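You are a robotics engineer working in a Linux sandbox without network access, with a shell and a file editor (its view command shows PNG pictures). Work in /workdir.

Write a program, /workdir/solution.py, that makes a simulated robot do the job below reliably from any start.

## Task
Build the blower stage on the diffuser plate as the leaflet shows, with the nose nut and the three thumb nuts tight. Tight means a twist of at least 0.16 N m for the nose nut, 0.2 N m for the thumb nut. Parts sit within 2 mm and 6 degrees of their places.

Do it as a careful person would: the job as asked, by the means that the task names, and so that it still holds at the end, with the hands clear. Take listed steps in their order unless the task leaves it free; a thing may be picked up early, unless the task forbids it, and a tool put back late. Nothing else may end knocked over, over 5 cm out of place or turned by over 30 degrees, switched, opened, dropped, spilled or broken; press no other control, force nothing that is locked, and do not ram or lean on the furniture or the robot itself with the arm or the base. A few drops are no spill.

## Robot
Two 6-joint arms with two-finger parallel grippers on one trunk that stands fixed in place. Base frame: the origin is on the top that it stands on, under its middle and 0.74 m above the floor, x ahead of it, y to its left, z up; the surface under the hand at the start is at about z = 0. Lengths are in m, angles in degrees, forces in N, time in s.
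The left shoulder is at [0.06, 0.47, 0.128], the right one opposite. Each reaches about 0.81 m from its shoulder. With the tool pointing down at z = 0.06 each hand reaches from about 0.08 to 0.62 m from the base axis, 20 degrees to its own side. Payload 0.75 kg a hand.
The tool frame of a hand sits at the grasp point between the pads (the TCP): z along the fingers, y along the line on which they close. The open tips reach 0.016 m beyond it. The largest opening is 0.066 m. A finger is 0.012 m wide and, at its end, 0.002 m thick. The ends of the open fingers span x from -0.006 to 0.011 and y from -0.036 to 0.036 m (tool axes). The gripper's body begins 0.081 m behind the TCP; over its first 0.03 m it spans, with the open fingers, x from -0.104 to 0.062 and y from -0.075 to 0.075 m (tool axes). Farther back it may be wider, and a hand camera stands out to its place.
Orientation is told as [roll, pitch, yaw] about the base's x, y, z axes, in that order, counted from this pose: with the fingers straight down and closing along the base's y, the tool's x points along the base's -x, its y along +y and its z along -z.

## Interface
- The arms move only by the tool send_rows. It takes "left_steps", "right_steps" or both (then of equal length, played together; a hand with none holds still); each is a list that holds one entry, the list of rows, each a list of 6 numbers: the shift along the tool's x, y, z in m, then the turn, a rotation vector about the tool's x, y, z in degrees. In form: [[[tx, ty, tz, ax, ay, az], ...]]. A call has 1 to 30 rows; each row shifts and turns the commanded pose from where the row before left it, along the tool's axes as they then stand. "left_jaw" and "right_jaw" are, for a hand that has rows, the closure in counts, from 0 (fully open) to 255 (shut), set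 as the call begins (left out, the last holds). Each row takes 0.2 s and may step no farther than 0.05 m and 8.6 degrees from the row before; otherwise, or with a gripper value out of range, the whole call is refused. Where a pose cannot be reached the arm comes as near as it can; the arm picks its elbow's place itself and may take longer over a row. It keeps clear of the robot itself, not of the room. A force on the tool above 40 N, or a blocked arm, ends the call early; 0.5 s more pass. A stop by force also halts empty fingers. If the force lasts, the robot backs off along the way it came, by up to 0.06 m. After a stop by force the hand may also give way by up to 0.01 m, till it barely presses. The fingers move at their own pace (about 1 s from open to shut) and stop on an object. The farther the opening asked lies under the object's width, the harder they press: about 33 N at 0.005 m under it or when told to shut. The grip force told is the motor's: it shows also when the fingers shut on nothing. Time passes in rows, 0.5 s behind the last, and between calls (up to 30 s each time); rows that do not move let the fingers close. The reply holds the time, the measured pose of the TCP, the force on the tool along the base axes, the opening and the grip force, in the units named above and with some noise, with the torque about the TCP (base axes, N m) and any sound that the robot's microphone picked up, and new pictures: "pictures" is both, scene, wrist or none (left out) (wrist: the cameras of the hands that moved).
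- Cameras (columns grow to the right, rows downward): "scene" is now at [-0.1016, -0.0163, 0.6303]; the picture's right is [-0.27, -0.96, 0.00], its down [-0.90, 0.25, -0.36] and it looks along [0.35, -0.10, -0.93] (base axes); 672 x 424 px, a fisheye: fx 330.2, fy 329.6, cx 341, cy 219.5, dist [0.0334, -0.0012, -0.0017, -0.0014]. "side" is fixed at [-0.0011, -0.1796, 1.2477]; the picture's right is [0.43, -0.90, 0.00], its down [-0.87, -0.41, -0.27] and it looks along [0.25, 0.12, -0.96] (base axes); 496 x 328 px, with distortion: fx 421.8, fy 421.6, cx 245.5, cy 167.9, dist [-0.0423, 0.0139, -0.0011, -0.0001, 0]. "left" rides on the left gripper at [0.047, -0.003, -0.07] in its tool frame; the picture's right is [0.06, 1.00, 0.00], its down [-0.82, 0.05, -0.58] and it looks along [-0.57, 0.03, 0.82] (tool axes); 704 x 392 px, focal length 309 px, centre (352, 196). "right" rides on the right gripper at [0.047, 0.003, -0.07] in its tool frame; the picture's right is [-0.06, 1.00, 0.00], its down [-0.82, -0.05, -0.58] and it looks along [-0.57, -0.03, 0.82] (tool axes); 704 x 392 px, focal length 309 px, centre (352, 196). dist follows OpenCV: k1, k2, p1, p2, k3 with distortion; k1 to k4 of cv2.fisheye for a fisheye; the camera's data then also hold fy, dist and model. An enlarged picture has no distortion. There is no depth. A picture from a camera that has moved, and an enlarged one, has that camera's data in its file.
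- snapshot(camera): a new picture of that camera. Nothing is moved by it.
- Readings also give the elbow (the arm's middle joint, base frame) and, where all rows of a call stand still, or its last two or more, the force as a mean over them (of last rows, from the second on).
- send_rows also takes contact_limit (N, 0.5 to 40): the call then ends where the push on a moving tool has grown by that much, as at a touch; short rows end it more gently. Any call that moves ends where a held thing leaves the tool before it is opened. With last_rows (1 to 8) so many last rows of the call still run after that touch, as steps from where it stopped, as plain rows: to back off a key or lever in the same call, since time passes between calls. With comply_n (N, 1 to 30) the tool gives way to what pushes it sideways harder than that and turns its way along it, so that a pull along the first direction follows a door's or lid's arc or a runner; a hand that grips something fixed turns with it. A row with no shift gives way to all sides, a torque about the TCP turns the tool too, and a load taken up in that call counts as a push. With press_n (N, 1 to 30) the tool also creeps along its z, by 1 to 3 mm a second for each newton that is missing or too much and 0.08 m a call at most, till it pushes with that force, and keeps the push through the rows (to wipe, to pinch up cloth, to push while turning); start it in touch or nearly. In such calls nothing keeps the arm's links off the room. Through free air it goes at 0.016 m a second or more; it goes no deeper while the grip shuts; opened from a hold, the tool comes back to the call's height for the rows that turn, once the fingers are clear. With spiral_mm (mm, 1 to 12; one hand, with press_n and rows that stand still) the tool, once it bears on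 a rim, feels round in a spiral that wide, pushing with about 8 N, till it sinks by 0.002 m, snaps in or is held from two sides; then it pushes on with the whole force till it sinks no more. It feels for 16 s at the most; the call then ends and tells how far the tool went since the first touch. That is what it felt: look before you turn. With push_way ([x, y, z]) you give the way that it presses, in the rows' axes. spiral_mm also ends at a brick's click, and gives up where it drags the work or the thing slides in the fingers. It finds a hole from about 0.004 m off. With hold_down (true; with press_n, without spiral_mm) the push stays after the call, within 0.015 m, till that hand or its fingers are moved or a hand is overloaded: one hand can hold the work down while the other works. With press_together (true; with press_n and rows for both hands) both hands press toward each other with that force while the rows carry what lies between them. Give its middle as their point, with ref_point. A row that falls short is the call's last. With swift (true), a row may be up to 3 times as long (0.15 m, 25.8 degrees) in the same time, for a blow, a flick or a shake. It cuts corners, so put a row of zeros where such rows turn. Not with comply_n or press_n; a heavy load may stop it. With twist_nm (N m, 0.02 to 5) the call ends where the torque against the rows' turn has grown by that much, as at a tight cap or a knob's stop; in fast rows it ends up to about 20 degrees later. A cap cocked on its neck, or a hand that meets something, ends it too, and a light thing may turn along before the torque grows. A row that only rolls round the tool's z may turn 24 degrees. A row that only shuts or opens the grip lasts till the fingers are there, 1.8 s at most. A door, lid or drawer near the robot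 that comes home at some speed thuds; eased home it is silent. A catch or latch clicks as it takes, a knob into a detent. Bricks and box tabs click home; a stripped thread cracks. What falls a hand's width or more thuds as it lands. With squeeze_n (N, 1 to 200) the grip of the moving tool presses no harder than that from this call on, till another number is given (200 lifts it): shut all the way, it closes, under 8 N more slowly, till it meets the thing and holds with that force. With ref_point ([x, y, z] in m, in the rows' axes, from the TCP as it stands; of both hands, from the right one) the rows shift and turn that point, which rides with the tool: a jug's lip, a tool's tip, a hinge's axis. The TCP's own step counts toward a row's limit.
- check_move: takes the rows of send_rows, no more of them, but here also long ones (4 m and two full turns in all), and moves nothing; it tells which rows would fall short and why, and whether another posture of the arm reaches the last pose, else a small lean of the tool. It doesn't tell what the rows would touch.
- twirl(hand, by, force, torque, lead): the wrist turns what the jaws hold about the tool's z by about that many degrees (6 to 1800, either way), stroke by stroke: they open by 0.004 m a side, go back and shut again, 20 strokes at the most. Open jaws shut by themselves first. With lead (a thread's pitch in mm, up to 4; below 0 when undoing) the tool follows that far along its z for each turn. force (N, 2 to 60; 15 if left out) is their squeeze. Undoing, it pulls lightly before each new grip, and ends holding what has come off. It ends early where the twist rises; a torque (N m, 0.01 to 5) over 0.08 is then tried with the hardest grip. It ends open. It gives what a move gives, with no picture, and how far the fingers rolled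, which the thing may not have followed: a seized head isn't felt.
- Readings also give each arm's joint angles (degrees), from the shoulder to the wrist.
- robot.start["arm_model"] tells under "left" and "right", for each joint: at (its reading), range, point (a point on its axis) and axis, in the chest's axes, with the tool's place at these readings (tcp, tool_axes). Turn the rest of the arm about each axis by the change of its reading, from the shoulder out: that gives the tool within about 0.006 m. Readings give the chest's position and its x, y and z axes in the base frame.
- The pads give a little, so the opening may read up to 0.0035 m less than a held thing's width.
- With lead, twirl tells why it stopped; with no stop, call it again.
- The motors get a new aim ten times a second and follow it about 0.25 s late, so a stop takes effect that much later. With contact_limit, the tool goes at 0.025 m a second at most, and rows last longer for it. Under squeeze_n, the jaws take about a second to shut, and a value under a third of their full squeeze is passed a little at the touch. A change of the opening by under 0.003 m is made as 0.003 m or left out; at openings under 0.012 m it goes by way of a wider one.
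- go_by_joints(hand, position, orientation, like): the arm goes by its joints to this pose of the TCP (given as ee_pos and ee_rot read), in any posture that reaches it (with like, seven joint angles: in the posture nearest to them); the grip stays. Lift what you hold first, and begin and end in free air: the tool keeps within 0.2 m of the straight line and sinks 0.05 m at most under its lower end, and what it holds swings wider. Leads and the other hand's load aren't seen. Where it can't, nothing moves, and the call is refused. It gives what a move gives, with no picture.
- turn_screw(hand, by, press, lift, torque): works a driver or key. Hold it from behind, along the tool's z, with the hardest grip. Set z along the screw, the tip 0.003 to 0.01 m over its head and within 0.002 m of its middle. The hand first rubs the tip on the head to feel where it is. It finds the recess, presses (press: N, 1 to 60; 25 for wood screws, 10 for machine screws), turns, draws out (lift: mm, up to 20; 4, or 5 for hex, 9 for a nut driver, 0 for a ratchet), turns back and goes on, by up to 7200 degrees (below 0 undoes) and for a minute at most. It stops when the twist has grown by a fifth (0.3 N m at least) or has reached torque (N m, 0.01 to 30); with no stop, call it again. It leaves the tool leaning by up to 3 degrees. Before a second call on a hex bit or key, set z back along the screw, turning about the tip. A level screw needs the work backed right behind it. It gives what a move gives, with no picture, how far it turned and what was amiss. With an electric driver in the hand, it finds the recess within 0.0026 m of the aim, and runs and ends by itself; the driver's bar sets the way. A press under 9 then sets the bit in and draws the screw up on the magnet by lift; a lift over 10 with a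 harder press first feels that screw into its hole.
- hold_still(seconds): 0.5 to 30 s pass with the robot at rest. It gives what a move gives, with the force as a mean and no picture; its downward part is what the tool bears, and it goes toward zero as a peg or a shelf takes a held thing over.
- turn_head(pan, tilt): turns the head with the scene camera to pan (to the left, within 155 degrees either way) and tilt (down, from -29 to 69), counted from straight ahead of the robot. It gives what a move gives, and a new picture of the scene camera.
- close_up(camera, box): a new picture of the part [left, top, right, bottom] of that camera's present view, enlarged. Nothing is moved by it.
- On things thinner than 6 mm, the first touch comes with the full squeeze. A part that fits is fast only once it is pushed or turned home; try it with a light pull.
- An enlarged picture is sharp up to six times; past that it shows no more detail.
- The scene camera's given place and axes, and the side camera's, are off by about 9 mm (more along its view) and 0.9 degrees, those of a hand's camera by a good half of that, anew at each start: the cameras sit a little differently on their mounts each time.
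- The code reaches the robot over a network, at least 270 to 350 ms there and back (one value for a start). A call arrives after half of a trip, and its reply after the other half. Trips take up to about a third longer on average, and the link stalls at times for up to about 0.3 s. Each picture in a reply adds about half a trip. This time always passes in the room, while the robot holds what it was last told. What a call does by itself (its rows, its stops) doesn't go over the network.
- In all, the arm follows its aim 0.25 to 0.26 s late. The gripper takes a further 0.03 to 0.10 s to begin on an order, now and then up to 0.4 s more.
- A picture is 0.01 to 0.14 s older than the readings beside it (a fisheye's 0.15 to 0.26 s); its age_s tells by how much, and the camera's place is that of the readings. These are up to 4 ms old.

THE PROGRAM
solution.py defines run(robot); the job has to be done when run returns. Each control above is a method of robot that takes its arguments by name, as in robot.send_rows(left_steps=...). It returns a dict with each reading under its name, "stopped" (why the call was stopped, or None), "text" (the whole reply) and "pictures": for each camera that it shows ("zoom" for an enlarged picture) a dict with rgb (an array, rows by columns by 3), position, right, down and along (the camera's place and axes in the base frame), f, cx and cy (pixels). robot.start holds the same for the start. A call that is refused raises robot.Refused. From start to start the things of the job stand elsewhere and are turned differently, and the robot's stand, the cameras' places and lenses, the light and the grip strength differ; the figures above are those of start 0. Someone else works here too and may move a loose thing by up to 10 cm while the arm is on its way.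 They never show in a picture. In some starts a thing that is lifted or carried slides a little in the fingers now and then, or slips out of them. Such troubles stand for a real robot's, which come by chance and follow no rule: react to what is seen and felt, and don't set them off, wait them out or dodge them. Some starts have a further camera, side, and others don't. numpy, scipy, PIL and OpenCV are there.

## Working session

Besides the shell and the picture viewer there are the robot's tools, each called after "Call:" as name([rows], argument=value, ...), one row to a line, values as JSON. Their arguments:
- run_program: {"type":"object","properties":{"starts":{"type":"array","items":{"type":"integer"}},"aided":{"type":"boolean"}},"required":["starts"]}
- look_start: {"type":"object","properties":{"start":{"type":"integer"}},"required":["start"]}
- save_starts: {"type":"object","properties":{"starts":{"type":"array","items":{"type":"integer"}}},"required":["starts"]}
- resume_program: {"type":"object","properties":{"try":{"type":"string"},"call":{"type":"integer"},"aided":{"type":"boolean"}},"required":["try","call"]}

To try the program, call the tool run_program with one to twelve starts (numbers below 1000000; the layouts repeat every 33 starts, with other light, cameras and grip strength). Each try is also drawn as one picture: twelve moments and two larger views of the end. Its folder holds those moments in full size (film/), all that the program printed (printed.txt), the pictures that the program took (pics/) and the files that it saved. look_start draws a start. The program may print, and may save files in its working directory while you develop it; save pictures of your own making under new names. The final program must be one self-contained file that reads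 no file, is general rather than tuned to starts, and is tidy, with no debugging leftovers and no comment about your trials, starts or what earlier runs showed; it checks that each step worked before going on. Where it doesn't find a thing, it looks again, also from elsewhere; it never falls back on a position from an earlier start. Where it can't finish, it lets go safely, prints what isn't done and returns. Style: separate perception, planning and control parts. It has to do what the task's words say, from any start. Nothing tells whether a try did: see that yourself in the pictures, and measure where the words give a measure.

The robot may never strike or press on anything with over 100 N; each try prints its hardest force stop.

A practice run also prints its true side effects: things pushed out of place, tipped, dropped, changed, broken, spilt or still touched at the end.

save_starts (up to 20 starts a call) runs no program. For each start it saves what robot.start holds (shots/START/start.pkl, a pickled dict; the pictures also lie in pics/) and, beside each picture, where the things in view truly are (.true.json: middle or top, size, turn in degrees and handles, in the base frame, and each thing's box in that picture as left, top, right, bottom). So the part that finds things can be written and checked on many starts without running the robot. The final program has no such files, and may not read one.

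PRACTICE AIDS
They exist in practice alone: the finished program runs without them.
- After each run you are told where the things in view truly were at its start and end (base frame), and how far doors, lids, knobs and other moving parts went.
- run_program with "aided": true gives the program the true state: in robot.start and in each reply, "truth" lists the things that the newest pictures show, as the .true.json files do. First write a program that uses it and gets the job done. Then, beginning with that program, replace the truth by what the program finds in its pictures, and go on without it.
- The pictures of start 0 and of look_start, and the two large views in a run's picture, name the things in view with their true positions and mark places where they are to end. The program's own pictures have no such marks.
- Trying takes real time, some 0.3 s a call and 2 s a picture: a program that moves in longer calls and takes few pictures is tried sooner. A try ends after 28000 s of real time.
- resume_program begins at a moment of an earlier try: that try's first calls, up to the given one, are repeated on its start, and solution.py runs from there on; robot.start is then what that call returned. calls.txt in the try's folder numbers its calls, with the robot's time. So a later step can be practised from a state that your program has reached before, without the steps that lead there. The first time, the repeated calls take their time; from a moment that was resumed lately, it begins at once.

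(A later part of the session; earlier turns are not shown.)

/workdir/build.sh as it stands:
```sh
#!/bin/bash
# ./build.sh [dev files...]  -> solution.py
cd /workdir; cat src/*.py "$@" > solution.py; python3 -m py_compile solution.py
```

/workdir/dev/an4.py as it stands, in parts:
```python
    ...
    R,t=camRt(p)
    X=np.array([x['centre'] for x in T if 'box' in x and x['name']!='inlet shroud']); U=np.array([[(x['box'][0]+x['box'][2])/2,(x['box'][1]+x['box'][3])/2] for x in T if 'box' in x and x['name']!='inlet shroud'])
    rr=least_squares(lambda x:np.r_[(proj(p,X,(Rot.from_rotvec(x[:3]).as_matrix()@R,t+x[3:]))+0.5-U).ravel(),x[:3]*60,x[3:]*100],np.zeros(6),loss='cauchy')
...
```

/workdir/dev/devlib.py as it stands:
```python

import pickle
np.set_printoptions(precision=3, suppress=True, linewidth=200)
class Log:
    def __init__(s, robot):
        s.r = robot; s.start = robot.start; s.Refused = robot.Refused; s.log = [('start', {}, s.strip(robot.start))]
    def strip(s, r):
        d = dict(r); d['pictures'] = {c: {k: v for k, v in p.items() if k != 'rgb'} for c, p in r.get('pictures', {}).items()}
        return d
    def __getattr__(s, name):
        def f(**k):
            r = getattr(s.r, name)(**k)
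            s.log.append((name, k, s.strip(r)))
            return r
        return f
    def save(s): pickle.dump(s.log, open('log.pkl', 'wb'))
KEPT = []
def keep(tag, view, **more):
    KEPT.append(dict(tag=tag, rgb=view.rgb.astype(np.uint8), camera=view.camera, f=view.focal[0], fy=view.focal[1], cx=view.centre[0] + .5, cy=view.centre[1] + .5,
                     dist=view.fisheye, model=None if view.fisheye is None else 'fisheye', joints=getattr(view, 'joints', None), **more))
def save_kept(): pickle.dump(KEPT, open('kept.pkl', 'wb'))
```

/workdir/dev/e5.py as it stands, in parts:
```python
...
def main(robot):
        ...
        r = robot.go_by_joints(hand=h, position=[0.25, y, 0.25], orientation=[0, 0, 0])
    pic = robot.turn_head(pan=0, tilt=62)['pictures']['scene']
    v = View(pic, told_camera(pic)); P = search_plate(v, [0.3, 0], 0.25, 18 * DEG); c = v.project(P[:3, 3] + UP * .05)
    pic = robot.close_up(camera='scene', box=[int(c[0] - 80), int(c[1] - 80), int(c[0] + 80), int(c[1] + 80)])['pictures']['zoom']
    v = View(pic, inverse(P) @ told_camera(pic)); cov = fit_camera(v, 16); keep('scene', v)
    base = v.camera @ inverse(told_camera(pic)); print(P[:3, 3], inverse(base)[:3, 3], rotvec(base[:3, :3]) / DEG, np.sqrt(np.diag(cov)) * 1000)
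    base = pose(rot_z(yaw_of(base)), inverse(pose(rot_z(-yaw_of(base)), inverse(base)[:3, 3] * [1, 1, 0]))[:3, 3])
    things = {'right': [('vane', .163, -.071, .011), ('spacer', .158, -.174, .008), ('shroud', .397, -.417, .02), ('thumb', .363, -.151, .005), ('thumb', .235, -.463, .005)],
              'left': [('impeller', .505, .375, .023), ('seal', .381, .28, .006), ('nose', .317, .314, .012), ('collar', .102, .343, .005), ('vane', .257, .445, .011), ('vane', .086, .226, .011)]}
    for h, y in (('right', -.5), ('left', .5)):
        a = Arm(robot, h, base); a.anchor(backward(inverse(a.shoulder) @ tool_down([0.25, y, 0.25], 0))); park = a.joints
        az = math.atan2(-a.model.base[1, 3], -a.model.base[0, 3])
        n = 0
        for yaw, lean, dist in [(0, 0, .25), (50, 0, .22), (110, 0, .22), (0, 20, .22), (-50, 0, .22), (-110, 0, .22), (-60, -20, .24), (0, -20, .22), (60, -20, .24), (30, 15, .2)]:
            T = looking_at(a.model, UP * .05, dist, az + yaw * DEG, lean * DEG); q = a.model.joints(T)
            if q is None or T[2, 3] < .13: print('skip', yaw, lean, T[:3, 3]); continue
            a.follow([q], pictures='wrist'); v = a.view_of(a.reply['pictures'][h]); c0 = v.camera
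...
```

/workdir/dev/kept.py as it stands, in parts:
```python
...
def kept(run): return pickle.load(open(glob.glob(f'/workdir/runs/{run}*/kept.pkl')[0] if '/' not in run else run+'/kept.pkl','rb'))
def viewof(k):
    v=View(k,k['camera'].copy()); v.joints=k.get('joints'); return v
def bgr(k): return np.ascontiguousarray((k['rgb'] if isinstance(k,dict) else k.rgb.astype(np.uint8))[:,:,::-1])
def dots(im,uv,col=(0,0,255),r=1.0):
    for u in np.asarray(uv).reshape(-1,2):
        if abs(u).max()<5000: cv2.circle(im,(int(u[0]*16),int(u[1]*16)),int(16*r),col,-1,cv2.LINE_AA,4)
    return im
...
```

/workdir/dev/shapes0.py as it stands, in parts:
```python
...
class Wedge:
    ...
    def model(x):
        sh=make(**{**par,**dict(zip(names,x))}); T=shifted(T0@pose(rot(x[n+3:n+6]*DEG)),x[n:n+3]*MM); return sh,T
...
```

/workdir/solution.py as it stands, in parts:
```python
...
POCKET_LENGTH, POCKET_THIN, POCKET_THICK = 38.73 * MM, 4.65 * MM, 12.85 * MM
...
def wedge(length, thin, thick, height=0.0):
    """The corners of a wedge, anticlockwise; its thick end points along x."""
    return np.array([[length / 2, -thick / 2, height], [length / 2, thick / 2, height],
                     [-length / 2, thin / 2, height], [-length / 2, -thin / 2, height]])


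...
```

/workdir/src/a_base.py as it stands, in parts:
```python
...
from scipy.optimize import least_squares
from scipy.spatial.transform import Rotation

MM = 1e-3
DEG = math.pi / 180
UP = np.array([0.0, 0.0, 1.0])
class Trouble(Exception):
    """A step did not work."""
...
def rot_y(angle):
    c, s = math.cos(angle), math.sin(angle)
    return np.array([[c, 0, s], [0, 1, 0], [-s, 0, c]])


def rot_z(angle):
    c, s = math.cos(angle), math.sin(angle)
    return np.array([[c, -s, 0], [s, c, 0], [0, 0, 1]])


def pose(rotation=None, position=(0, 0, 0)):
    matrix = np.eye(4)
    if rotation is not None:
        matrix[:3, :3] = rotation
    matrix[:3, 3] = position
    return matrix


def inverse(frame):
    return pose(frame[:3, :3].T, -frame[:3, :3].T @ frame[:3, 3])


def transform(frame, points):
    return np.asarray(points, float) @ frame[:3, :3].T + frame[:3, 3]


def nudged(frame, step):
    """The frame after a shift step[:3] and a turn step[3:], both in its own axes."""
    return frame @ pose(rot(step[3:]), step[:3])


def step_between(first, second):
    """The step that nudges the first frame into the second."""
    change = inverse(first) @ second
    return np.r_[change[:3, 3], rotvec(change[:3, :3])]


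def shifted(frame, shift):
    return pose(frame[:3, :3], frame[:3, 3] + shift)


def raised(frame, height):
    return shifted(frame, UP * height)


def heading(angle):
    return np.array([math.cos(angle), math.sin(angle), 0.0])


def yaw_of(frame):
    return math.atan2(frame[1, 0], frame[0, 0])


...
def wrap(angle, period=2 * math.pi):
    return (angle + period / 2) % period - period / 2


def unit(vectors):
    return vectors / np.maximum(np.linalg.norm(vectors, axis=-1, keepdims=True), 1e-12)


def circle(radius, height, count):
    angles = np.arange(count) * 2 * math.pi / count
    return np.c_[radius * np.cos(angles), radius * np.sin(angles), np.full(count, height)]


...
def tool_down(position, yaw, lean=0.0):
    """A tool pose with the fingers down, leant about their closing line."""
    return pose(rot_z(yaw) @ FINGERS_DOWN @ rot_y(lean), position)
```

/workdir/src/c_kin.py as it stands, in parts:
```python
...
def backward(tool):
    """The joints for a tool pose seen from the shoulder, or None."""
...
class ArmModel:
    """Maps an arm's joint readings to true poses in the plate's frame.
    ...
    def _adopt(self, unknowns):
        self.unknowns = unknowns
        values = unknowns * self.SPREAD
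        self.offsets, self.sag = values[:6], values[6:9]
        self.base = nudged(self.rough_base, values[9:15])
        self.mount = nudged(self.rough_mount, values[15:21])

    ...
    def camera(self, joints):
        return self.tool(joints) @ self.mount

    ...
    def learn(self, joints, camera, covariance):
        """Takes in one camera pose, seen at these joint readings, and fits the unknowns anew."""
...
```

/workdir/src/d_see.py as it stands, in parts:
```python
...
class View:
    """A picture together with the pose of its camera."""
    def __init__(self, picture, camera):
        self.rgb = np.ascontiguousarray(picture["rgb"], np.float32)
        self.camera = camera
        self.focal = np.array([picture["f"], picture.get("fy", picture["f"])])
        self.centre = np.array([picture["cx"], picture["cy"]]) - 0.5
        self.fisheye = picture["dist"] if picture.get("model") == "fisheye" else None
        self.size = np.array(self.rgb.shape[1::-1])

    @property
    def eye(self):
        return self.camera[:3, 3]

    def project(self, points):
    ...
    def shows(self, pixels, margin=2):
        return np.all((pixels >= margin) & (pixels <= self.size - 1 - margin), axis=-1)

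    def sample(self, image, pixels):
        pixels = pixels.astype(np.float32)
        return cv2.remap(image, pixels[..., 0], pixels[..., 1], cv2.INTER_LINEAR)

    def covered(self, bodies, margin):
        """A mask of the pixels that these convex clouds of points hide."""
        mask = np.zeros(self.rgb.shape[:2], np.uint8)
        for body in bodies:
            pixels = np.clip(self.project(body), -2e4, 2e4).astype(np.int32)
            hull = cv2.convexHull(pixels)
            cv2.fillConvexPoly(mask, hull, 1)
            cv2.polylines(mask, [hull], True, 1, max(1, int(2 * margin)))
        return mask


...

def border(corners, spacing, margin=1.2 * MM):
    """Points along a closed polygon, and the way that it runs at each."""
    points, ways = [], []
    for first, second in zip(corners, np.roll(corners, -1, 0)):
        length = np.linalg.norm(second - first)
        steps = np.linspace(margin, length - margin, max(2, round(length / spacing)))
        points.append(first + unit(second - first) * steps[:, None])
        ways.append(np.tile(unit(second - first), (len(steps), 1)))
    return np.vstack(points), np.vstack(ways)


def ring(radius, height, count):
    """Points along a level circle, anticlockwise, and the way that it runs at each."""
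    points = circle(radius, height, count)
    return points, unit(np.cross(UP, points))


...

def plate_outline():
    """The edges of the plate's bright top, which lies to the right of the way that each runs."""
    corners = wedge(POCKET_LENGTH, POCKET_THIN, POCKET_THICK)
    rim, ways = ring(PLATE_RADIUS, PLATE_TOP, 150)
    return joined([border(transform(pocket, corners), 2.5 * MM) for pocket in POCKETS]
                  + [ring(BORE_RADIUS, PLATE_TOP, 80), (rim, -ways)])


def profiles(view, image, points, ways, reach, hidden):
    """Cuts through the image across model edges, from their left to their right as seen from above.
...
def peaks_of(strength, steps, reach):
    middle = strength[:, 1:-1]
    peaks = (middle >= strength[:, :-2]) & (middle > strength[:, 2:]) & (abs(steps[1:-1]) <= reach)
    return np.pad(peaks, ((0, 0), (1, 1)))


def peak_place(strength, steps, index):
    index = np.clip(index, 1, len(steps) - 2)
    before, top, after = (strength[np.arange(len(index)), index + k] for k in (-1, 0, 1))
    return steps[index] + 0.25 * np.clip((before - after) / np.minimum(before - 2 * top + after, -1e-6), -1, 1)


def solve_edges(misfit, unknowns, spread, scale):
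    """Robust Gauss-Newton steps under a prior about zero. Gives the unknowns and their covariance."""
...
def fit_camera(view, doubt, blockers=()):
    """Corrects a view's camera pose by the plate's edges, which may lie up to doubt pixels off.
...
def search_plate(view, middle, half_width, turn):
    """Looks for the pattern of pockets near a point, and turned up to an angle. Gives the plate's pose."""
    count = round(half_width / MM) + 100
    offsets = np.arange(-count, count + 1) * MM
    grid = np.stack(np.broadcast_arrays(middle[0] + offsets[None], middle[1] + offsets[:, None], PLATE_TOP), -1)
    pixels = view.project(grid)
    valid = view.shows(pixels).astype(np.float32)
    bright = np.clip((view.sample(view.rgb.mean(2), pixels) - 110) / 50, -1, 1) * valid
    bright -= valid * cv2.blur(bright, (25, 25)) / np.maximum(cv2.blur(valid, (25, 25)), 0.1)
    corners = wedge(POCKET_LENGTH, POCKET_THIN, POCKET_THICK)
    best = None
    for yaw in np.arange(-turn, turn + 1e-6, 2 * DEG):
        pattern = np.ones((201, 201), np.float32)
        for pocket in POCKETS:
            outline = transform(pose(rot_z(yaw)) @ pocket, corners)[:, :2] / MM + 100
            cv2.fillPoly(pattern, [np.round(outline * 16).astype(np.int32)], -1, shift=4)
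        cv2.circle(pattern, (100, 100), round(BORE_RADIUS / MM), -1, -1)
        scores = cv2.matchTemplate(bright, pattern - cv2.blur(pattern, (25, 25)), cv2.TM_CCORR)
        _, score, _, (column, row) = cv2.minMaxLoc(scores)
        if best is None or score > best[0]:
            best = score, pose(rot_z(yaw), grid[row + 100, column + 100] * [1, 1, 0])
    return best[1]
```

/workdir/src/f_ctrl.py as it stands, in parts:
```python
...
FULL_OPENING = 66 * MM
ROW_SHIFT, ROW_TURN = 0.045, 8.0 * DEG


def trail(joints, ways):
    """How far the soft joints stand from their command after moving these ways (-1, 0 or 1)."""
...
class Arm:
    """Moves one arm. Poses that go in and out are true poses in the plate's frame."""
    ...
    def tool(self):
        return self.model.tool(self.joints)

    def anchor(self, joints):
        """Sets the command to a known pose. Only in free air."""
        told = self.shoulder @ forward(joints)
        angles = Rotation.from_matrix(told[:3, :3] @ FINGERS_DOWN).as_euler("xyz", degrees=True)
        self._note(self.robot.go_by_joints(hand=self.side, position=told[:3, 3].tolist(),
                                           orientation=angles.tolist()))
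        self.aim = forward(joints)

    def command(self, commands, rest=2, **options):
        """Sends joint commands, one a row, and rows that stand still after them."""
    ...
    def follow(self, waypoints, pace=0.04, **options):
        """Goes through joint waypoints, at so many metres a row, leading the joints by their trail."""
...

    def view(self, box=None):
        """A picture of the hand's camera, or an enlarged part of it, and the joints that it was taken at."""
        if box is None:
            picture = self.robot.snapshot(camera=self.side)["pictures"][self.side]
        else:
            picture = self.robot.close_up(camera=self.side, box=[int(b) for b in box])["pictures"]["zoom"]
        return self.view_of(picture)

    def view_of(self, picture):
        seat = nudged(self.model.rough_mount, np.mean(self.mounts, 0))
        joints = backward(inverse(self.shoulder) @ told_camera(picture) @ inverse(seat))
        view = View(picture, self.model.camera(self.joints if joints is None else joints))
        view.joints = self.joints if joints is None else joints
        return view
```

View /workdir/v/a.png

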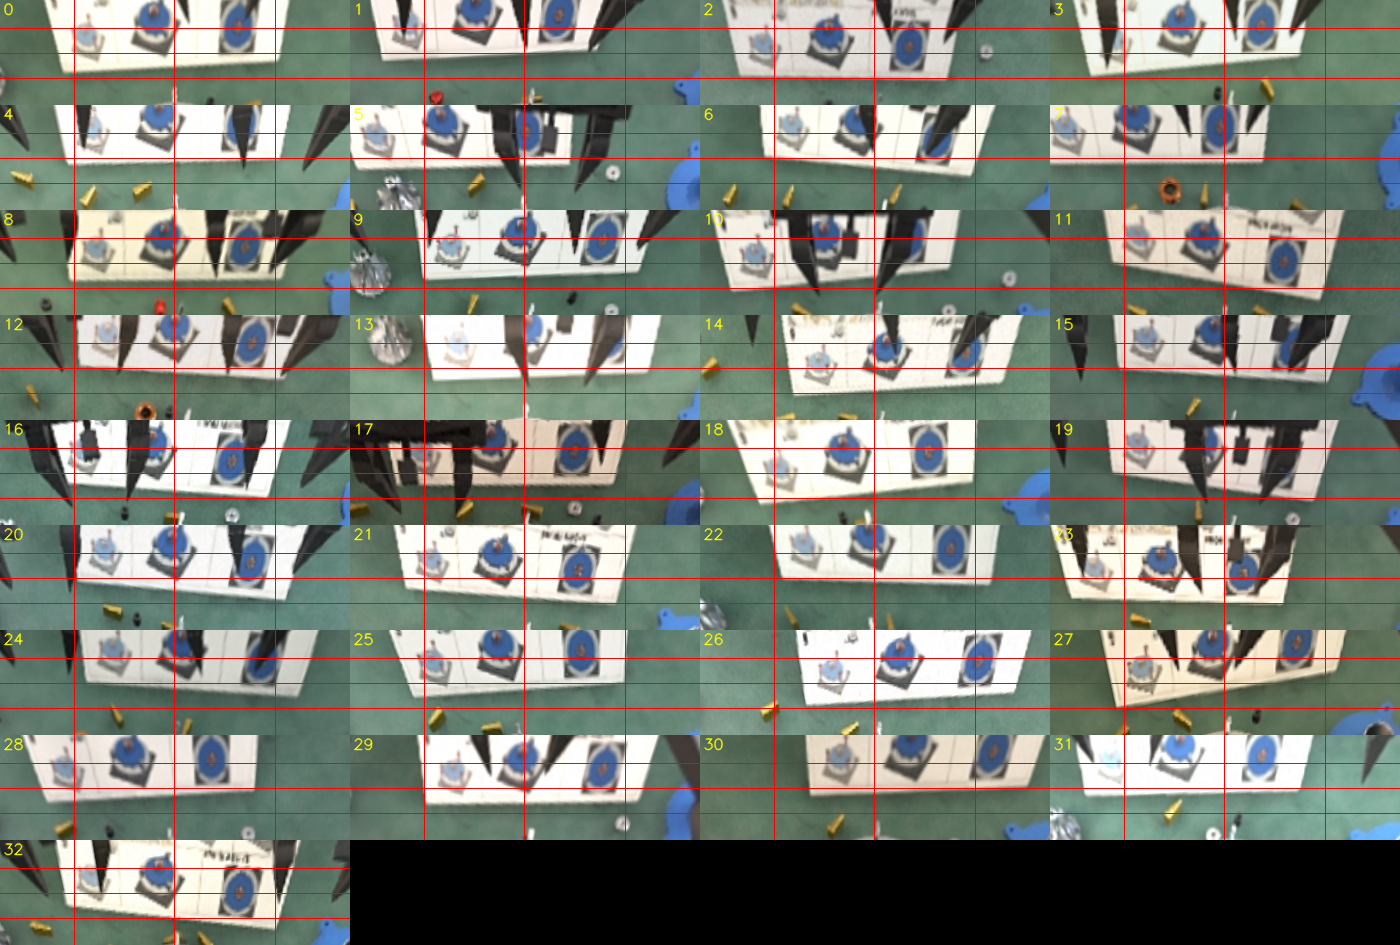

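```bash
cd /workdir
cd src && cat > b_parts.py <<'EOF'

def border(corners, spacing, margin=1.2 * MM):
    """Points along a closed polygon, and the way that it runs at each."""
    return joined([line(a, b, spacing, margin) for a, b in zip(corners, np.roll(corners, -1, 0))])


def line(first, second, spacing, margin):
    length = np.linalg.norm(second - first)
    margin = min(margin, length / 3)
    steps = np.linspace(margin, length - margin, max(2, round(length / spacing)))
    return first + unit(second - first) * steps[:, None], np.tile(unit(second - first), (len(steps), 1))


def ring(radius, height, count):
    """Points along a level circle, anticlockwise, and the way that it runs at each."""
    points = circle(radius, height, count)
    return points, unit(np.cross(UP, points))


def joined(lines):
    return tuple(np.vstack(column) for column in zip(*lines))


def wedge(length, thin, thick, height=0.0):
    """The corners of a wedge, anticlockwise; its thick end points along x."""
    return np.array([[length / 2, -thick / 2, height], [length / 2, thick / 2, height],
                     [-length / 2, thin / 2, height], [-length / 2, -thin / 2, height]])


# ======================================================================================
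# The things. The plate's frame is the world: its origin is on the bench under the shaft,
# and its x points to a stud. A part's origin is the middle of its underside.
# ======================================================================================

class Turned:
    """A part that is round about its z. Its profile is given as (radius, height) in mm."""

    CELL = 0.1 * MM

    def __init__(self, profile, rims=None):
        self.profile = np.array(profile, float) * MM
        self.radius, self.height = self.profile.max(0)
        rims = self.profile if rims is None else self.profile[rims]
        self.lines = [ring(r, z, int(np.clip(r / (0.3 * MM), 24, 96))) for r, z in rims]
        self.hull = np.vstack([circle(r, z, 20) for r, z in self.profile])
        self.hull = self.hull[ConvexHull(self.hull).vertices]
        section = np.zeros((round(self.height / self.CELL) + 5, round(self.radius / self.CELL) + 3), np.uint8)
        cv2.fillPoly(section, [np.round((self.profile / self.CELL + [0, 2]) * 16).astype(np.int32)], 1, shift=4)
        self.section = cv2.erode(section, np.ones((3, 3), np.uint8))

    def edges(self, eye):
        """The rims and the outline that are seen from a point: their points and their ways."""
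        lines = list(self.lines)
        distance, bearing = math.hypot(eye[0], eye[1]), math.atan2(eye[1], eye[0])
        for (r0, z0), (r1, z1) in zip(self.profile, self.profile[1:]):
            if z1 - z0 > 1.9 * MM:
                cosine = (r0 + (r1 - r0) * (eye[2] - z0) / (z1 - z0)) / max(distance, MM)
                for side in (-1, 1) if abs(cosine) < 1 else ():
                    way = heading(bearing + side * math.acos(cosine))
                    lines.append(line(way * r0 + UP * z0, way * r1 + UP * z1, 1.5 * MM, 0.8 * MM))
        points, ways = joined(lines)
        rays = points[:, None] + unit(eye - points)[:, None] * np.geomspace(0.4 * MM, 80 * MM, 30)[:, None]
        rows = np.clip(rays[..., 2] / self.CELL + 2.5, 0, self.section.shape[0] - 1).astype(int)
        columns = np.clip(np.hypot(rays[..., 0], rays[..., 1]) / self.CELL + 0.5,
                          0, self.section.shape[1] - 1).astype(int)
        seen = ~self.section[rows, columns].any(1)
        return points[seen], ways[seen]


def sleeve(bore, radius, height):
    return Turned([(bore, 1), (bore + 1, 0), (radius - 1, 0), (radius, 1), (radius, height - 1),
                   (radius - 1, height), (bore + 1, height), (bore, height - 1)], [0, 2, 3, 4, 5, 6, 7])


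class Shroud(Turned):
    """A disc with a neck, and three lugs for the studs."""

    def __init__(self):
        super().__init__([(40, 0), (80, 0), (80, 5.9), (38, 5.9), (27, 18), (27, 45), (26, 46), (24.2, 46),
                          (24, 18)], [2, 5, 7])
        top = 5.9 * MM
        points, ways = self.lines[0]
        between = abs(wrap(np.arctan2(points[:, 1], points[:, 0]), 120 * DEG)) > 13 * DEG
        self.lines[0] = points[between], ways[between]
        points, ways = ring(12.1 * MM, top, 24)
        outer = points[:, 0] > 4 * MM
        lug = joined([ring(3.2 * MM, top, 12), (points[outer], ways[outer])]
                     + [line(np.array([3.8, 11.5 * side, 5.9]) * MM, np.array([-14, 15.5 * side, 5.9]) * MM,
                             2.5 * MM, 2 * MM) for side in (-1, 1)])
        for stud in STUDS:
            seat = pose(rot_z(math.atan2(stud[1], stud[0])), stud)
            self.lines.append((transform(seat, lug[0]), lug[1] @ seat[:3, :3].T))
            self.hull = np.vstack([self.hull, transform(seat, circle(12.1 * MM, top, 10))])
        self.radius = STUD_CIRCLE + 12.1 * MM


class Vane:
    """A wedge with chamfered top and bottom edges."""

    def __init__(self):
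        self.radius, self.height = 20 * MM, 21 * MM
        inner, outer = np.array([36, 2.2, 9.8]) * MM, np.array([38, 4, 12]) * MM
        rings = [wedge(*inner), wedge(*outer, MM), wedge(*outer, 20 * MM), wedge(*inner, 21 * MM)]
        self.lines = joined([border(corners, 1.8 * MM) for corners in rings]
                            + [line(a, b, 1.8 * MM, 1.2 * MM) for a, b in zip(rings[1], rings[2])])
        self.hull = np.vstack(rings)
        self.faces = ConvexHull(self.hull).equations

    def edges(self, eye):
        points, ways = self.lines
        ahead = points + unit(eye - points) * 0.5 * MM
        seen = (ahead @ self.faces[:, :3].T + self.faces[:, 3]).max(1) > 0
        return points[seen], ways[seen]


class Kind:
    """A kind of part: its shape, its colour, and its width and the fingertips' height where it is held."""

    def __init__(self, name, count, shape, colour, width, tips):
        self.name, self.count, self.shape, self.colour = name, count, shape, colour
        self.width, self.tips = width * MM, tips * MM


PLATE_TOP = 50 * MM
PLATE_RADIUS = 106 * MM
BORE_RADIUS, BORE_FLOOR = 42.85 * MM, 32 * MM
FLANGE_TOP, SHAFT_TOP, STUD_TOP = 35.5 * MM, 102.4 * MM, 89.5 * MM
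POCKET_CORNERS = wedge(38.8 * MM, 4.72 * MM, 12.89 * MM)
POCKET_DEPTH = 6 * MM
POCKETS = [pose(rot_z((55.05 + 40 * k) * DEG), 60.4 * MM * heading((40 * k - 2.3) * DEG) + UP * PLATE_TOP)
           for k in range(9)]
STUD_CIRCLE = 94.05 * MM
STUDS = [STUD_CIRCLE * heading(120 * DEG * k) for k in range(3)]

VANE = Kind("diffuser vane", 9, Vane(), "brass", 38, 10)
COLLAR = Kind("shaft collar", 1, sleeve(4.33, 11, 10), "grey", 22, 3)
SEAL = Kind("labyrinth seal", 1, sleeve(12.33, 20.5, 12), "orange", 41, 4)
IMPELLER = Kind("impeller", 1, Turned([(4.3, 0), (40, 0), (40, 4), (20, 8), (10, 22), (9, 32), (9, 45), (8, 46),
                                       (4.3, 46)], [2, 6, 7, 8]), "grey", 18, 36)
NOSE_NUT = Kind("nose nut", 1, Turned([(4.2, 1), (5.2, 0), (10, 0), (11, 1), (11, 12), (10, 16.2), (7.4, 20.4),
                                       (4.3, 23.9), (0, 26), (0, 13), (4.2, 13)], [0, 1, 2, 3, 4]), "red", 22, 3)
SPACER = Kind("spacer sleeve", 3, sleeve(3.35, 8, 16), "grey", 16, 5)
SHROUD = Kind("inlet shroud", 1, Shroud(), "blue", 54, 28)
THUMB_NUT = Kind("thumb nut", 3, Turned([(3.3, 0), (8, 0), (8, 4), (13, 4), (13, 13), (12, 14), (4.35, 14),
                                         (3.3, 13)], [1, 3, 4, 5, 6, 7]), "grey", 26, 5.5)
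KINDS = [VANE, COLLAR, SEAL, IMPELLER, NOSE_NUT, SPACER, SHROUD, THUMB_NUT]

# The gripper, in the tool frame. A finger's y counts outward from its tip's inner face.
FULL_OPENING = 66 * MM
TIPS = np.array([3.8, 0, 15.5]) * MM
FINGER_BLADE = np.array([[x, y, z] for z, xs, ys in ((16, (-1.5, 9.8), (0, 2.2)), (-42, (-18, 21), (3.5, 22)))
                         for x in xs for y in ys]) * MM
FINGER_ROOT = np.array([[x, y, z] for x in (-20, 22) for y in (4, 58) for z in (-39, -60)]) * MM


def fingers(tool, opening):
    """The convex pieces of the two fingers."""
    return [transform(tool, (piece + [0, opening / 2, 0]) * [1, side, 1])
            for piece in (FINGER_BLADE, FINGER_ROOT) for side in (-1, 1)]

EOF
sed -i 's/^from scipy.spatial.transform import Rotation/from scipy.spatial import ConvexHull\nfrom scipy.spatial.transform import Rotation/' a_base.py
sed -i '/^FULL_OPENING = 66/d' f_ctrl.py
python3 - <<'EOF'
import re
s=open('d_see.py').read()
a=s.index('def border('); b=s.index('def plate_outline')
s=s[:a]+s[b:]
s=s.replace("    corners = wedge(POCKET_LENGTH, POCKET_THIN, POCKET_THICK)\n","").replace("transform(pocket, corners)","transform(pocket, POCKET_CORNERS)").replace("@ pocket, corners)","@ pocket, POCKET_CORNERS)")
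s=s.replace('''        self.size = np.array(self.rgb.shape[1::-1])
''','''        self.size = np.array(self.rgb.shape[1::-1])
        self.tones = 16 * np.sqrt(self.rgb)
        self._tensors = {}
''')
s=s.replace('''    def covered(self, bodies, margin):''','''    def pixels_per_mm(self, point):
        local = (point - self.eye) @ self.camera[:3, :3]
        return self.focal[0] * MM / max(local[2], 0.02)

    def contrast(self, blur):
        """The products xx, xy and yy of the picture's slopes, summed over its colours."""
        blur = round(blur * 2) / 2
        if blur not in self._tensors:
            smooth = cv2.GaussianBlur(self.tones, (0, 0), blur)
            x, y = cv2.Sobel(smooth, -1, 1, 0) * blur / 8, cv2.Sobel(smooth, -1, 0, 1) * blur / 8
            self._tensors[blur] = np.dstack([(x * x).sum(2), (x * y).sum(2), (y * y).sum(2)])
        return self._tensors[blur]

    def covered(self, bodies, margin):''')
s+='''
def free_edges(view, shape, frame, hidden):
    """The edges of a shape that the view should show: their points and ways, in the shape's frame."""
    points, ways = shape.edges(transform(inverse(frame), view.eye))
    pixels = view.project(transform(frame, points))
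    free = view.shows(pixels, 5)
    if hidden is not None:
        free &= view.sample(hidden, pixels[None])[0] == 0
    return points[free], ways[free]


def slide_over(view, shape, frame, axes, span, hidden):
    """Slides a shape along two axes to where its edges lie best on the picture's. Gives a score and the pose."""
    points, ways = free_edges(view, shape, frame, hidden)
    if len(points) < 25:
        return 0.0, frame
    points, ways = transform(frame, points), ways @ frame[:3, :3].T
    pixels = view.project(points)
    along = unit(view.project(points + ways * 0.1 * MM) - pixels)
    scale = view.pixels_per_mm(frame[:3, 3])
    step = max(0.35 * MM, 1.2 * MM / scale, span / 14)
    shifts = np.stack(np.meshgrid(*[np.arange(-round(span / step), round(span / step) + 1) * step] * 2), -1)
    shifts = shifts.reshape(-1, 2)
    slopes = np.stack([(view.project(points + axis * MM) - pixels) / MM for axis in axes])
    tensor = view.sample(view.contrast(max(1.0, 0.45 * step / MM * scale)), pixels + np.tensordot(shifts, slopes, 1))
    x, y = along.T
    across = np.sqrt(np.maximum(tensor[..., 0] * y * y - 2 * tensor[..., 1] * x * y + tensor[..., 2] * x * x, 0))
    aside = np.sqrt(np.maximum(tensor[..., 0] + tensor[..., 2] - across ** 2, 0))
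    clean = np.maximum(across - 1.5 * aside, 0)
    scores = (clean / (clean + 5)).mean(1)
    return scores.max(), shifted(frame, shifts[scores.argmax()] @ np.array(axes))


class Fit:
    """A shape laid over a picture: its pose, the share of its edges that were found, and how sure the pose is."""

    def __init__(self, frame, share=0.0, sigma=None):
        self.frame, self.share = frame, share
        self.sigma = np.full(6, np.inf) if sigma is None else sigma


def fit_shape(view, shape, frame, pivot, spread, hidden, expected=None):
    """Draws a shape onto the picture's edges.

    It may shift along and turn about the pivot's axes; spread tells how far from the expected pose.
    """
    expected = frame if expected is None else expected
    arm = inverse(pivot) @ expected
    unknowns = step_between(pivot, frame @ inverse(arm))
    scale = view.pixels_per_mm(frame[:3, 3])
    tight = max(1.5, 0.22 * scale)
    for reach in (max(3.0, 0.9 * scale), max(2.5, 0.5 * scale), max(2.0, 0.35 * scale), tight):
        points, ways = free_edges(view, shape, frame, hidden)
        if len(points) < 25:
            return Fit(frame)
        pixels, across, steps, slope, free = profiles(view, view.tones, transform(frame, points),
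                                                      ways @ frame[:3, :3].T, reach, None)
        strength = np.linalg.norm(slope, axis=2)
        peaks = peaks_of(strength, steps, reach) & (strength > 3)
        found = free & peaks.any(1)
        if found.sum() < 15:
            return Fit(frame)
        best = np.argmax(peaks * np.sqrt(strength) * np.exp(-0.5 * (steps / (0.6 * reach)) ** 2), 1)
        edges = pixels + across * peak_place(strength, steps, best)[:, None]

        def misfit(values):
            seen = view.project(transform(nudged(pivot, values) @ arm, points[found]))
            return ((seen - edges[found]) * across[found]).sum(1)

        unknowns, covariance = solve_edges(misfit, unknowns, np.asarray(spread), reach / 3)
        frame = nudged(pivot, unknowns) @ arm
    share = (abs(misfit(unknowns)) < 0.5 * tight).sum() / len(points)
    return Fit(frame, share, np.sqrt(np.diag(covariance)))


def refit_resting(view, kind, frame, hidden, span=4 * MM, turn=0.0):
    """Fits a part that rests near a known pose, turned about the vertical by an angle at most."""
    middle = transform(frame, UP * kind.shape.height / 2)
    tries = []
    for angle in np.linspace(-turn, turn, 1 + 2 * math.ceil(turn / (60 * MM / kind.shape.radius * DEG))):
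        turned = pose(rot_z(angle), middle) @ pose(None, -middle) @ frame
        tries.append(slide_over(view, kind.shape, turned, np.eye(3)[:2], span, hidden))
    spread = [5 * MM, 5 * MM, 0.7 * MM, 0.3 * DEG, 0.3 * DEG, 10 * DEG]
    fits = [fit_shape(view, kind.shape, start, pose(None, start[:3, 3]), spread, hidden)
            for _, start in sorted(tries, key=lambda entry: -entry[0])[:2]]
    return max(fits, key=lambda fit: fit.share)


def fit_held(view, kind, tool, opening, expected):
    """Fits the part between the fingers. It may have slid along them, or swung about their closing line."""
    hidden = view.covered(fingers(tool, opening), 0.6 * view.pixels_per_mm(tool[:3, 3]))
    pivot = nudged(tool, np.r_[TIPS, 0, 0, 0])
    arm = inverse(pivot) @ expected
    spread = [4 * MM, 0.7 * MM, 4 * MM, 1.5 * DEG, 8 * DEG, 2 * DEG]
    tries = [slide_over(view, kind.shape, pivot @ pose(rot_y(swing * DEG)) @ arm, tool[:3, [0, 2]].T, 5 * MM, hidden)
             for swing in (0, -3, 3, -7, 7, -12, 12, -18, 18)]
    starts = [expected] + [start for _, start in sorted(tries, key=lambda entry: -entry[0])[:3]]
    return max((fit_shape(view, kind.shape, start, pivot, spread, hidden, expected) for start in starts),
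               key=lambda fit: fit.share)

'''
open('d_see.py','w').write(s)
EOF
cd /workdir && cat >> dev/kept.py <<'EOF'
def overlay(v,kind,T,im=None,hidden=None,col=(0,0,255)):
    im=bgr(v) if im is None else im
    P,W=free_edges(v,kind.shape,T,hidden); return dots(im,v.project(transform(T,P)),col,.8)
EOF
python3 - <<'EOF'
exec(open('/workdir/dev/kept.py').read())
import time
K=kept('009'); KN=dict(vane=VANE,spacer=SPACER,collar=COLLAR,seal=SEAL,thumb=THUMB_NUT,impeller=IMPELLER,shroud=SHROUD)
for i,k in enumerate(K):
    if k['tag'] in KN:
        yaw={27:149,28:149,29:149,30:149,70:77,71:77,72:77,73:77,74:-164,75:-164,76:-164,35:73,36:73,37:73,38:73}.get(i,0)*DEG; at=k['at'][:2]
        if k['tag']=='shroud': at=[.079,-.406]
        if k['tag']=='thumb': at=[.046,-.148] if i<43 else [-.08,-.45]
        t=time.time(); v=viewof(k); f=max([refit_resting(v,KN[k['tag']],pose(rot_z(y),[*at,0]),None,turn=5*DEG if yaw else 0) for y in ([yaw,yaw+np.pi] if k['tag']=='vane' else [yaw])],key=lambda f:f.share)
        print(i,k['tag'],round(f.share,2),(f.frame[:3,3]/MM).round(2),round(yaw_of(f.frame)/DEG,1),(f.sigma[:3]/MM).round(2),round(time.time()-t,2))
EOF
```

```text
27 vane 0.74 [-146.25  -71.01    0.34] 149.0 [0.09 0.06 0.42] 0.07
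28 vane 0.81 [-146.09  -71.29    0.09] 149.0 [0.22 0.16 0.4 ] 0.05
29 vane 0.72 [-146.27  -71.02   -0.25] 149.0 [0.2  0.05 0.37] 0.05
30 vane 0.53 [-144.38  -72.52   -0.41] 149.6 [0.1  0.31 0.22] 0.05
31 spacer 0.79 [-151.63 -174.49   -0.11] 0.0 [0.06 0.05 0.43] 0.02
32 spacer 0.88 [-151.65 -174.65   -0.27] -1.7 [0.17 0.16 0.42] 0.02
33 spacer 0.69 [-151.52 -174.33   -0.3 ] 0.7 [0.24 0.07 0.42] 0.02
34 spacer 0.19 [-150.09 -176.87   -0.18] -0.6 [0.37 0.8  0.57] 0.02
35 shroud 0.77 [  79.47 -406.03    0.13] 73.2 [0.09 0.08 0.26] 0.06
36 shroud 0.73 [  79.63 -406.38    0.09] 73.2 [0.08 0.18 0.23] 0.06
37 shroud 0.79 [  79.42 -406.72    0.29] 73.0 [0.09 0.16 0.23] 0.07
38 shroud 0.62 [  77.33 -406.65   -0.74] 73.4 [0.27 0.11 0.2 ] 0.07
39 thumb 0.69 [  46.2  -148.27    0.1 ] 2.5 [0.08 0.08 0.61] 0.02
40 thumb 0.45 [  45.94 -148.02   -0.  ] 0.2 [0.17 0.33 0.59] 0.02
41 thumb 0.48 [  46.69 -148.78    0.35] 0.1 [0.2  0.11 0.38] 0.03
42 thumb 0.72 [  47.33 -150.02    0.61] -0.9 [0.34 0.35 0.29] 0.02
43 thumb 0.82 [ -80.41 -449.58    0.22] 2.1 [0.07 0.08 0.45] 0.02
44 thumb 0.67 [ -80.31 -449.88    0.6 ] 0.2 [0.09 0.23 0.32] 0.02
45 thumb 0.59 [ -80.65 -450.33    0.33] 0.8 [0.08 0.18 0.34] 0.02
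55 impeller 0.93 [194.27 374.72   0.14] 1.1 [0.08 0.06 0.56] 0.03
56 impeller 0.8 [194.1  374.84   0.18] -1.3 [0.13 0.22 0.45] 0.02
57 impeller 0.77 [194.16 374.7    0.16] -1.2 [0.08 0.29 0.52] 0.02
58 impeller 0.68 [193.6  374.67  -0.11] 0.0 [0.21 0.08 0.14] 0.02
59 seal 0.86 [ 70.68 280.25   0.06] -0.0 [0.04 0.04 0.14] 0.03
60 seal 0.89 [ 70.59 280.7    0.07] 0.0 [0.08 0.07 0.15] 0.03
61 seal 0.9 [ 70.32 280.4    0.03] -0.0 [0.04 0.1  0.15] 0.03
62 seal 0.92 [ 69.24 280.91  -0.2 ] -1.1 [0.49 0.27 0.37] 0.03
67 collar 0.95 [-208.35  342.53    0.15] 0.0 [0.04 0.04 0.29] 0.02
68 collar 0.95 [-208.26  342.55    0.38] -0.8 [0.16 0.04 0.3 ] 0.02
69 collar 0.94 [-208.67  342.78    0.16] -0.0 [0.13 0.11 0.3 ] 0.02
70 vane 0.79 [-53.68 444.49   0.53] -102.8 [0.05 0.1  0.42] 0.05
71 vane 0.73 [-54.18 444.3    0.37] -102.9 [0.1  0.21 0.48] 0.05
72 vane 0.77 [-53.6  444.47   0.2 ] -102.9 [0.06 0.19 0.35] 0.05
73 vane 0.0 [-222.95  224.95    0.  ] 77.0 [inf inf inf] 0.03
74 vane 0.82 [-224.2   226.35    0.46] -164.4 [0.19 0.05 0.42] 0.05
75 vane 0.83 [-223.98  226.63    0.  ] -164.3 [0.23 0.12 0.41] 0.05
76 vane 0.77 [-224.47  227.38   -0.44] -164.5 [0.07 0.23 0.19] 0.05
```

```bash
cd /workdir && python3 - <<'EOF'
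exec(open('/workdir/dev/kept.py').read())
K=kept('009'); out={}
for m in (K[9],K[54]):
    h=m['side']; M=ArmModel(h,m['rough'])
    for k in K:
        if k['tag']=='plate' and k['side']==h:
            v=viewof(k); cov=fit_camera(v,5); M.learn(v.joints,v.camera,cov)
    out[h]=dict(unknowns=M.unknowns.tolist(),mount=np.mean(m['mounts'],0).tolist(),base=m['base'].tolist())
open('/workdir/dev/cal0.py','w').write('\nCAL = '+repr(out)+'''
def stored_arm(robot, h):
    c = CAL[h]; a = Arm(robot, h, np.array(c['base'])); a.model._adopt(np.array(c['unknowns'])); a.mounts = [np.array(c['mount'])] * 8
    return a
def run(robot):
    robot = Log(robot)
    try: main(robot)
    finally: robot.save(); save_kept()
''')
EOF
cat >> src/f_ctrl.py <<'EOF'
EOF
python3 - <<'EOF'
s=open('/workdir/src/f_ctrl.py').read()
s=s.replace('''    def view(self, box=None):''','''    def reach(self, tool):
        joints = self.model.joints(tool)
        if joints is None:
            raise Trouble(f"a pose is out of the {self.side} arm's reach")
        return joints

    def close_in(self, goal, **options):
        """Comes to a near pose in ever shorter steps, each of which makes up for the last one's miss.

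        All joints keep moving one way, so that their friction stays on one side.
        """
        there = self.reach(goal)
        gap = there - self.joints
        ways = np.where(gap < 0, -1, 1)
        gap = ways * np.maximum(abs(gap), RUN_UP)
        miss = np.zeros(6)
        if np.any(abs(there - self.joints) < RUN_UP):
            start = there - gap
            behind = abs(there - self.joints) < RUN_UP
            self.command([np.where(behind, start - trail(start, -ways), backward(self.aim))], rest=1)
        left = 1.0
        for share in (0.45, 0.15, 0.0):
            steps = [there - gap * part for part in np.linspace(left, share, 3)[1:]]
            self.command([q - trail(q, ways) - miss for q in steps], rest=0, **({} if share else options))
            miss += 0.8 * (self.joints - steps[-1])
            left = share

    def shift_command(self, shift, step=1.5 * MM, **options):
        """Shifts the commanded pose along a straight line, whatever the tool does."""
        shift = self.model.base[:3, :3].T @ shift
        count = max(1, math.ceil(np.linalg.norm(shift) / step))
        commands = [backward(shifted(self.aim, shift * (row + 1) / count)) for row in range(count)]
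        if any(joints is None for joints in commands):
            raise Trouble(f"a pose is out of the {self.side} arm's reach")
        self.command(commands, **options)

    def jaws(self, opening, rest=1, **options):
        counts = round(255 * (1 - np.clip(opening / FULL_OPENING, 0, 1)))
        self.command([], rest=rest, **{self.side + "_jaw": counts}, **options)

    def view(self, box=None):''')
s=s.replace("ROW_SHIFT, ROW_TURN = 0.045, 8.0 * DEG","ROW_SHIFT, ROW_TURN = 0.045, 8.0 * DEG\nRUN_UP = np.radians([0.5, 0.6, 0.6, 0.8, 0.8, 1.0])")
open('/workdir/src/f_ctrl.py','w').write(s)
EOF
cat > dev/xhelp.py <<'EOF'

def grasp_for(kind, frame, yaw):
    T = tool_down(np.zeros(3), yaw); return shifted(T, transform(frame, UP * kind.tips) - T[:3, :3] @ TIPS)
def over(a, T, h, z=.16):
    up = raised(a.tool, max(0, z - a.tool[2, 3])); q = a.model.joints(up)
    top = raised(T, max(h, z - T[2, 3]))
    while a.model.joints(top) is None: top = raised(top, -.01)
    a.follow(([q] if q is not None else []) + [a.reach(top), a.reach(raised(T, h))], rest=1)
def err(a, T, tag=''):
    P = nudged(T, np.r_[TIPS, 0, 0, 0]); Q = nudged(a.tool, np.r_[TIPS, 0, 0, 0]); e = step_between(P, Q)
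    return f'{tag} e={(e[:3] / MM).round(2)} {(e[3:] / DEG).round(2)}'
def zoom_on(a, kind, held):
    v = View(dict(rgb=np.zeros((2, 2, 3)), f=309.2, cx=352, cy=196), a.tool @ a.model.mount); u = v.project(transform(a.tool @ held, kind.shape.hull))
    lo, hi = u.min(0) - 22, u.max(0) + 22; hh = min(196, max((hi - lo)[1] / 2, (hi - lo)[0] / 2 * 392 / 704, 40)); w = hh * 704 / 392; c = np.clip((lo + hi) / 2, [w, hh], [704 - w, 392 - hh])
    return a.view([c[0] - w, c[1] - hh, c[0] + w, c[1] + hh])
def pick(a, kind, frame, yaw, turn=0.0, squeeze=None):
    G = grasp_for(kind, frame, yaw); over(a, G, kind.shape.height - kind.tips + .02); a.jaws(kind.width + .016, pictures='wrist')
    v = a.view_of(a.reply['pictures'][a.side]); f = refit_resting(v, kind, frame, v.covered(fingers(a.tool, a.opening), 3), turn=turn); keep('pre', v, kind=kind.name, frame=f.frame, tool=a.tool, opening=a.opening)
    G = grasp_for(kind, f.frame, yaw + (wrap(yaw_of(f.frame) - yaw_of(frame)) if turn else 0)); a.close_in(G); print(err(a, G, 'pick'), round(f.share, 2), (f.frame[:3, 3] / MM).round(1))
    a.jaws(0); held = inverse(a.tool) @ f.frame; print(' open', a.opening, a.reply[a.side + '_grasp_force'], a.reply['clock'])
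    return held
def measure(a, kind, held, tag='held'):
    v = zoom_on(a, kind, held); T = a.model.tool(v.joints); f = fit_held(v, kind, T, a.opening, T @ held); keep(tag, v, kind=kind.name, frame=f.frame, tool=T, opening=a.opening)
    new = inverse(T) @ f.frame; p = pose(None, TIPS); e = step_between(p, new @ inverse(held) @ p); print(' held', round(f.share, 2), (e[:3] / MM).round(2), (e[3:] / DEG).round(2), a.opening)
    return new
EOF
cat > dev/e6.py <<'EOF'

def main(robot):
    a = stored_arm(robot, 'right'); robot.go_by_joints(hand='left', position=[0.25, .5, 0.25], orientation=[0, 0, 0])
    a.anchor(backward(inverse(a.shoulder) @ tool_down([0.25, -.2, 0.22], 0)))
    F = pose(rot_z(149 * DEG), [-.1463, -.0711, 0]); held = pick(a, VANE, F, 59 * DEG, 5 * DEG)
    held = measure(a, VANE, held); a.follow([a.reach(raised(a.tool, .03))]); held = measure(a, VANE, held)
    S = raised(POCKETS[6], -POCKET_DEPTH); over(a, S @ inverse(held), .03)
    for dx, dy, dyaw in [(0, 0, 0), (0, .8, 0), (0, -.8, 0), (0, 1.3, 0), (0, -1.3, 0), (1.2, 0, 0), (-1.2, 0, 0), (0, 0, 2.5), (0, 1.9, 0), (0, -1.9, 0), (0, 0, 0)]:
        held = measure(a, VANE, held); G = S @ pose(rot_z(dyaw * DEG), [dx * MM, dy * MM, 0]) @ inverse(held)
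        a.close_in(raised(G, .008)); e0 = err(a, raised(G, .008))
        def rel(): e = step_between(S, a.tool @ held); return (e[:3] / MM).round(2), (e[5] / DEG).round(2)
        r0 = rel(); a.shift_command(-UP * .011, rest=1); r1 = rel(); a.shift_command(-UP * .005, rest=1)
        print((dx, dy, dyaw), 'before', *r0, 'after', *r1, 'more', *rel(), a.reply['right_wrist_force'])
        if (dx, dy, dyaw) == (0, 0, 0): measure(a, VANE, held, 'in')
        a.follow([a.reach(raised(a.tool, .012)), a.reach(raised(S @ inverse(held), .025))], pace=.01)
    a.close_in(raised(G, .008)); a.shift_command(-UP * .011, rest=1); a.jaws(.05); a.follow([a.reach(raised(a.tool, .03))], pace=.015, pictures='wrist')
    v = a.view_of(a.reply['pictures']['right']); f = refit_resting(v, VANE, S, v.covered(fingers(a.tool, a.opening), 3), span=2 * MM); keep('after', v, kind=VANE.name, frame=f.frame, tool=a.tool, opening=a.opening)
    print('seat', f.share, step_between(S, f.frame) / ([MM] * 3 + [DEG] * 3))
EOF
./build.sh dev/devlib.py dev/cal0.py dev/xhelp.py dev/e6.py
```

```text
(no output)
```

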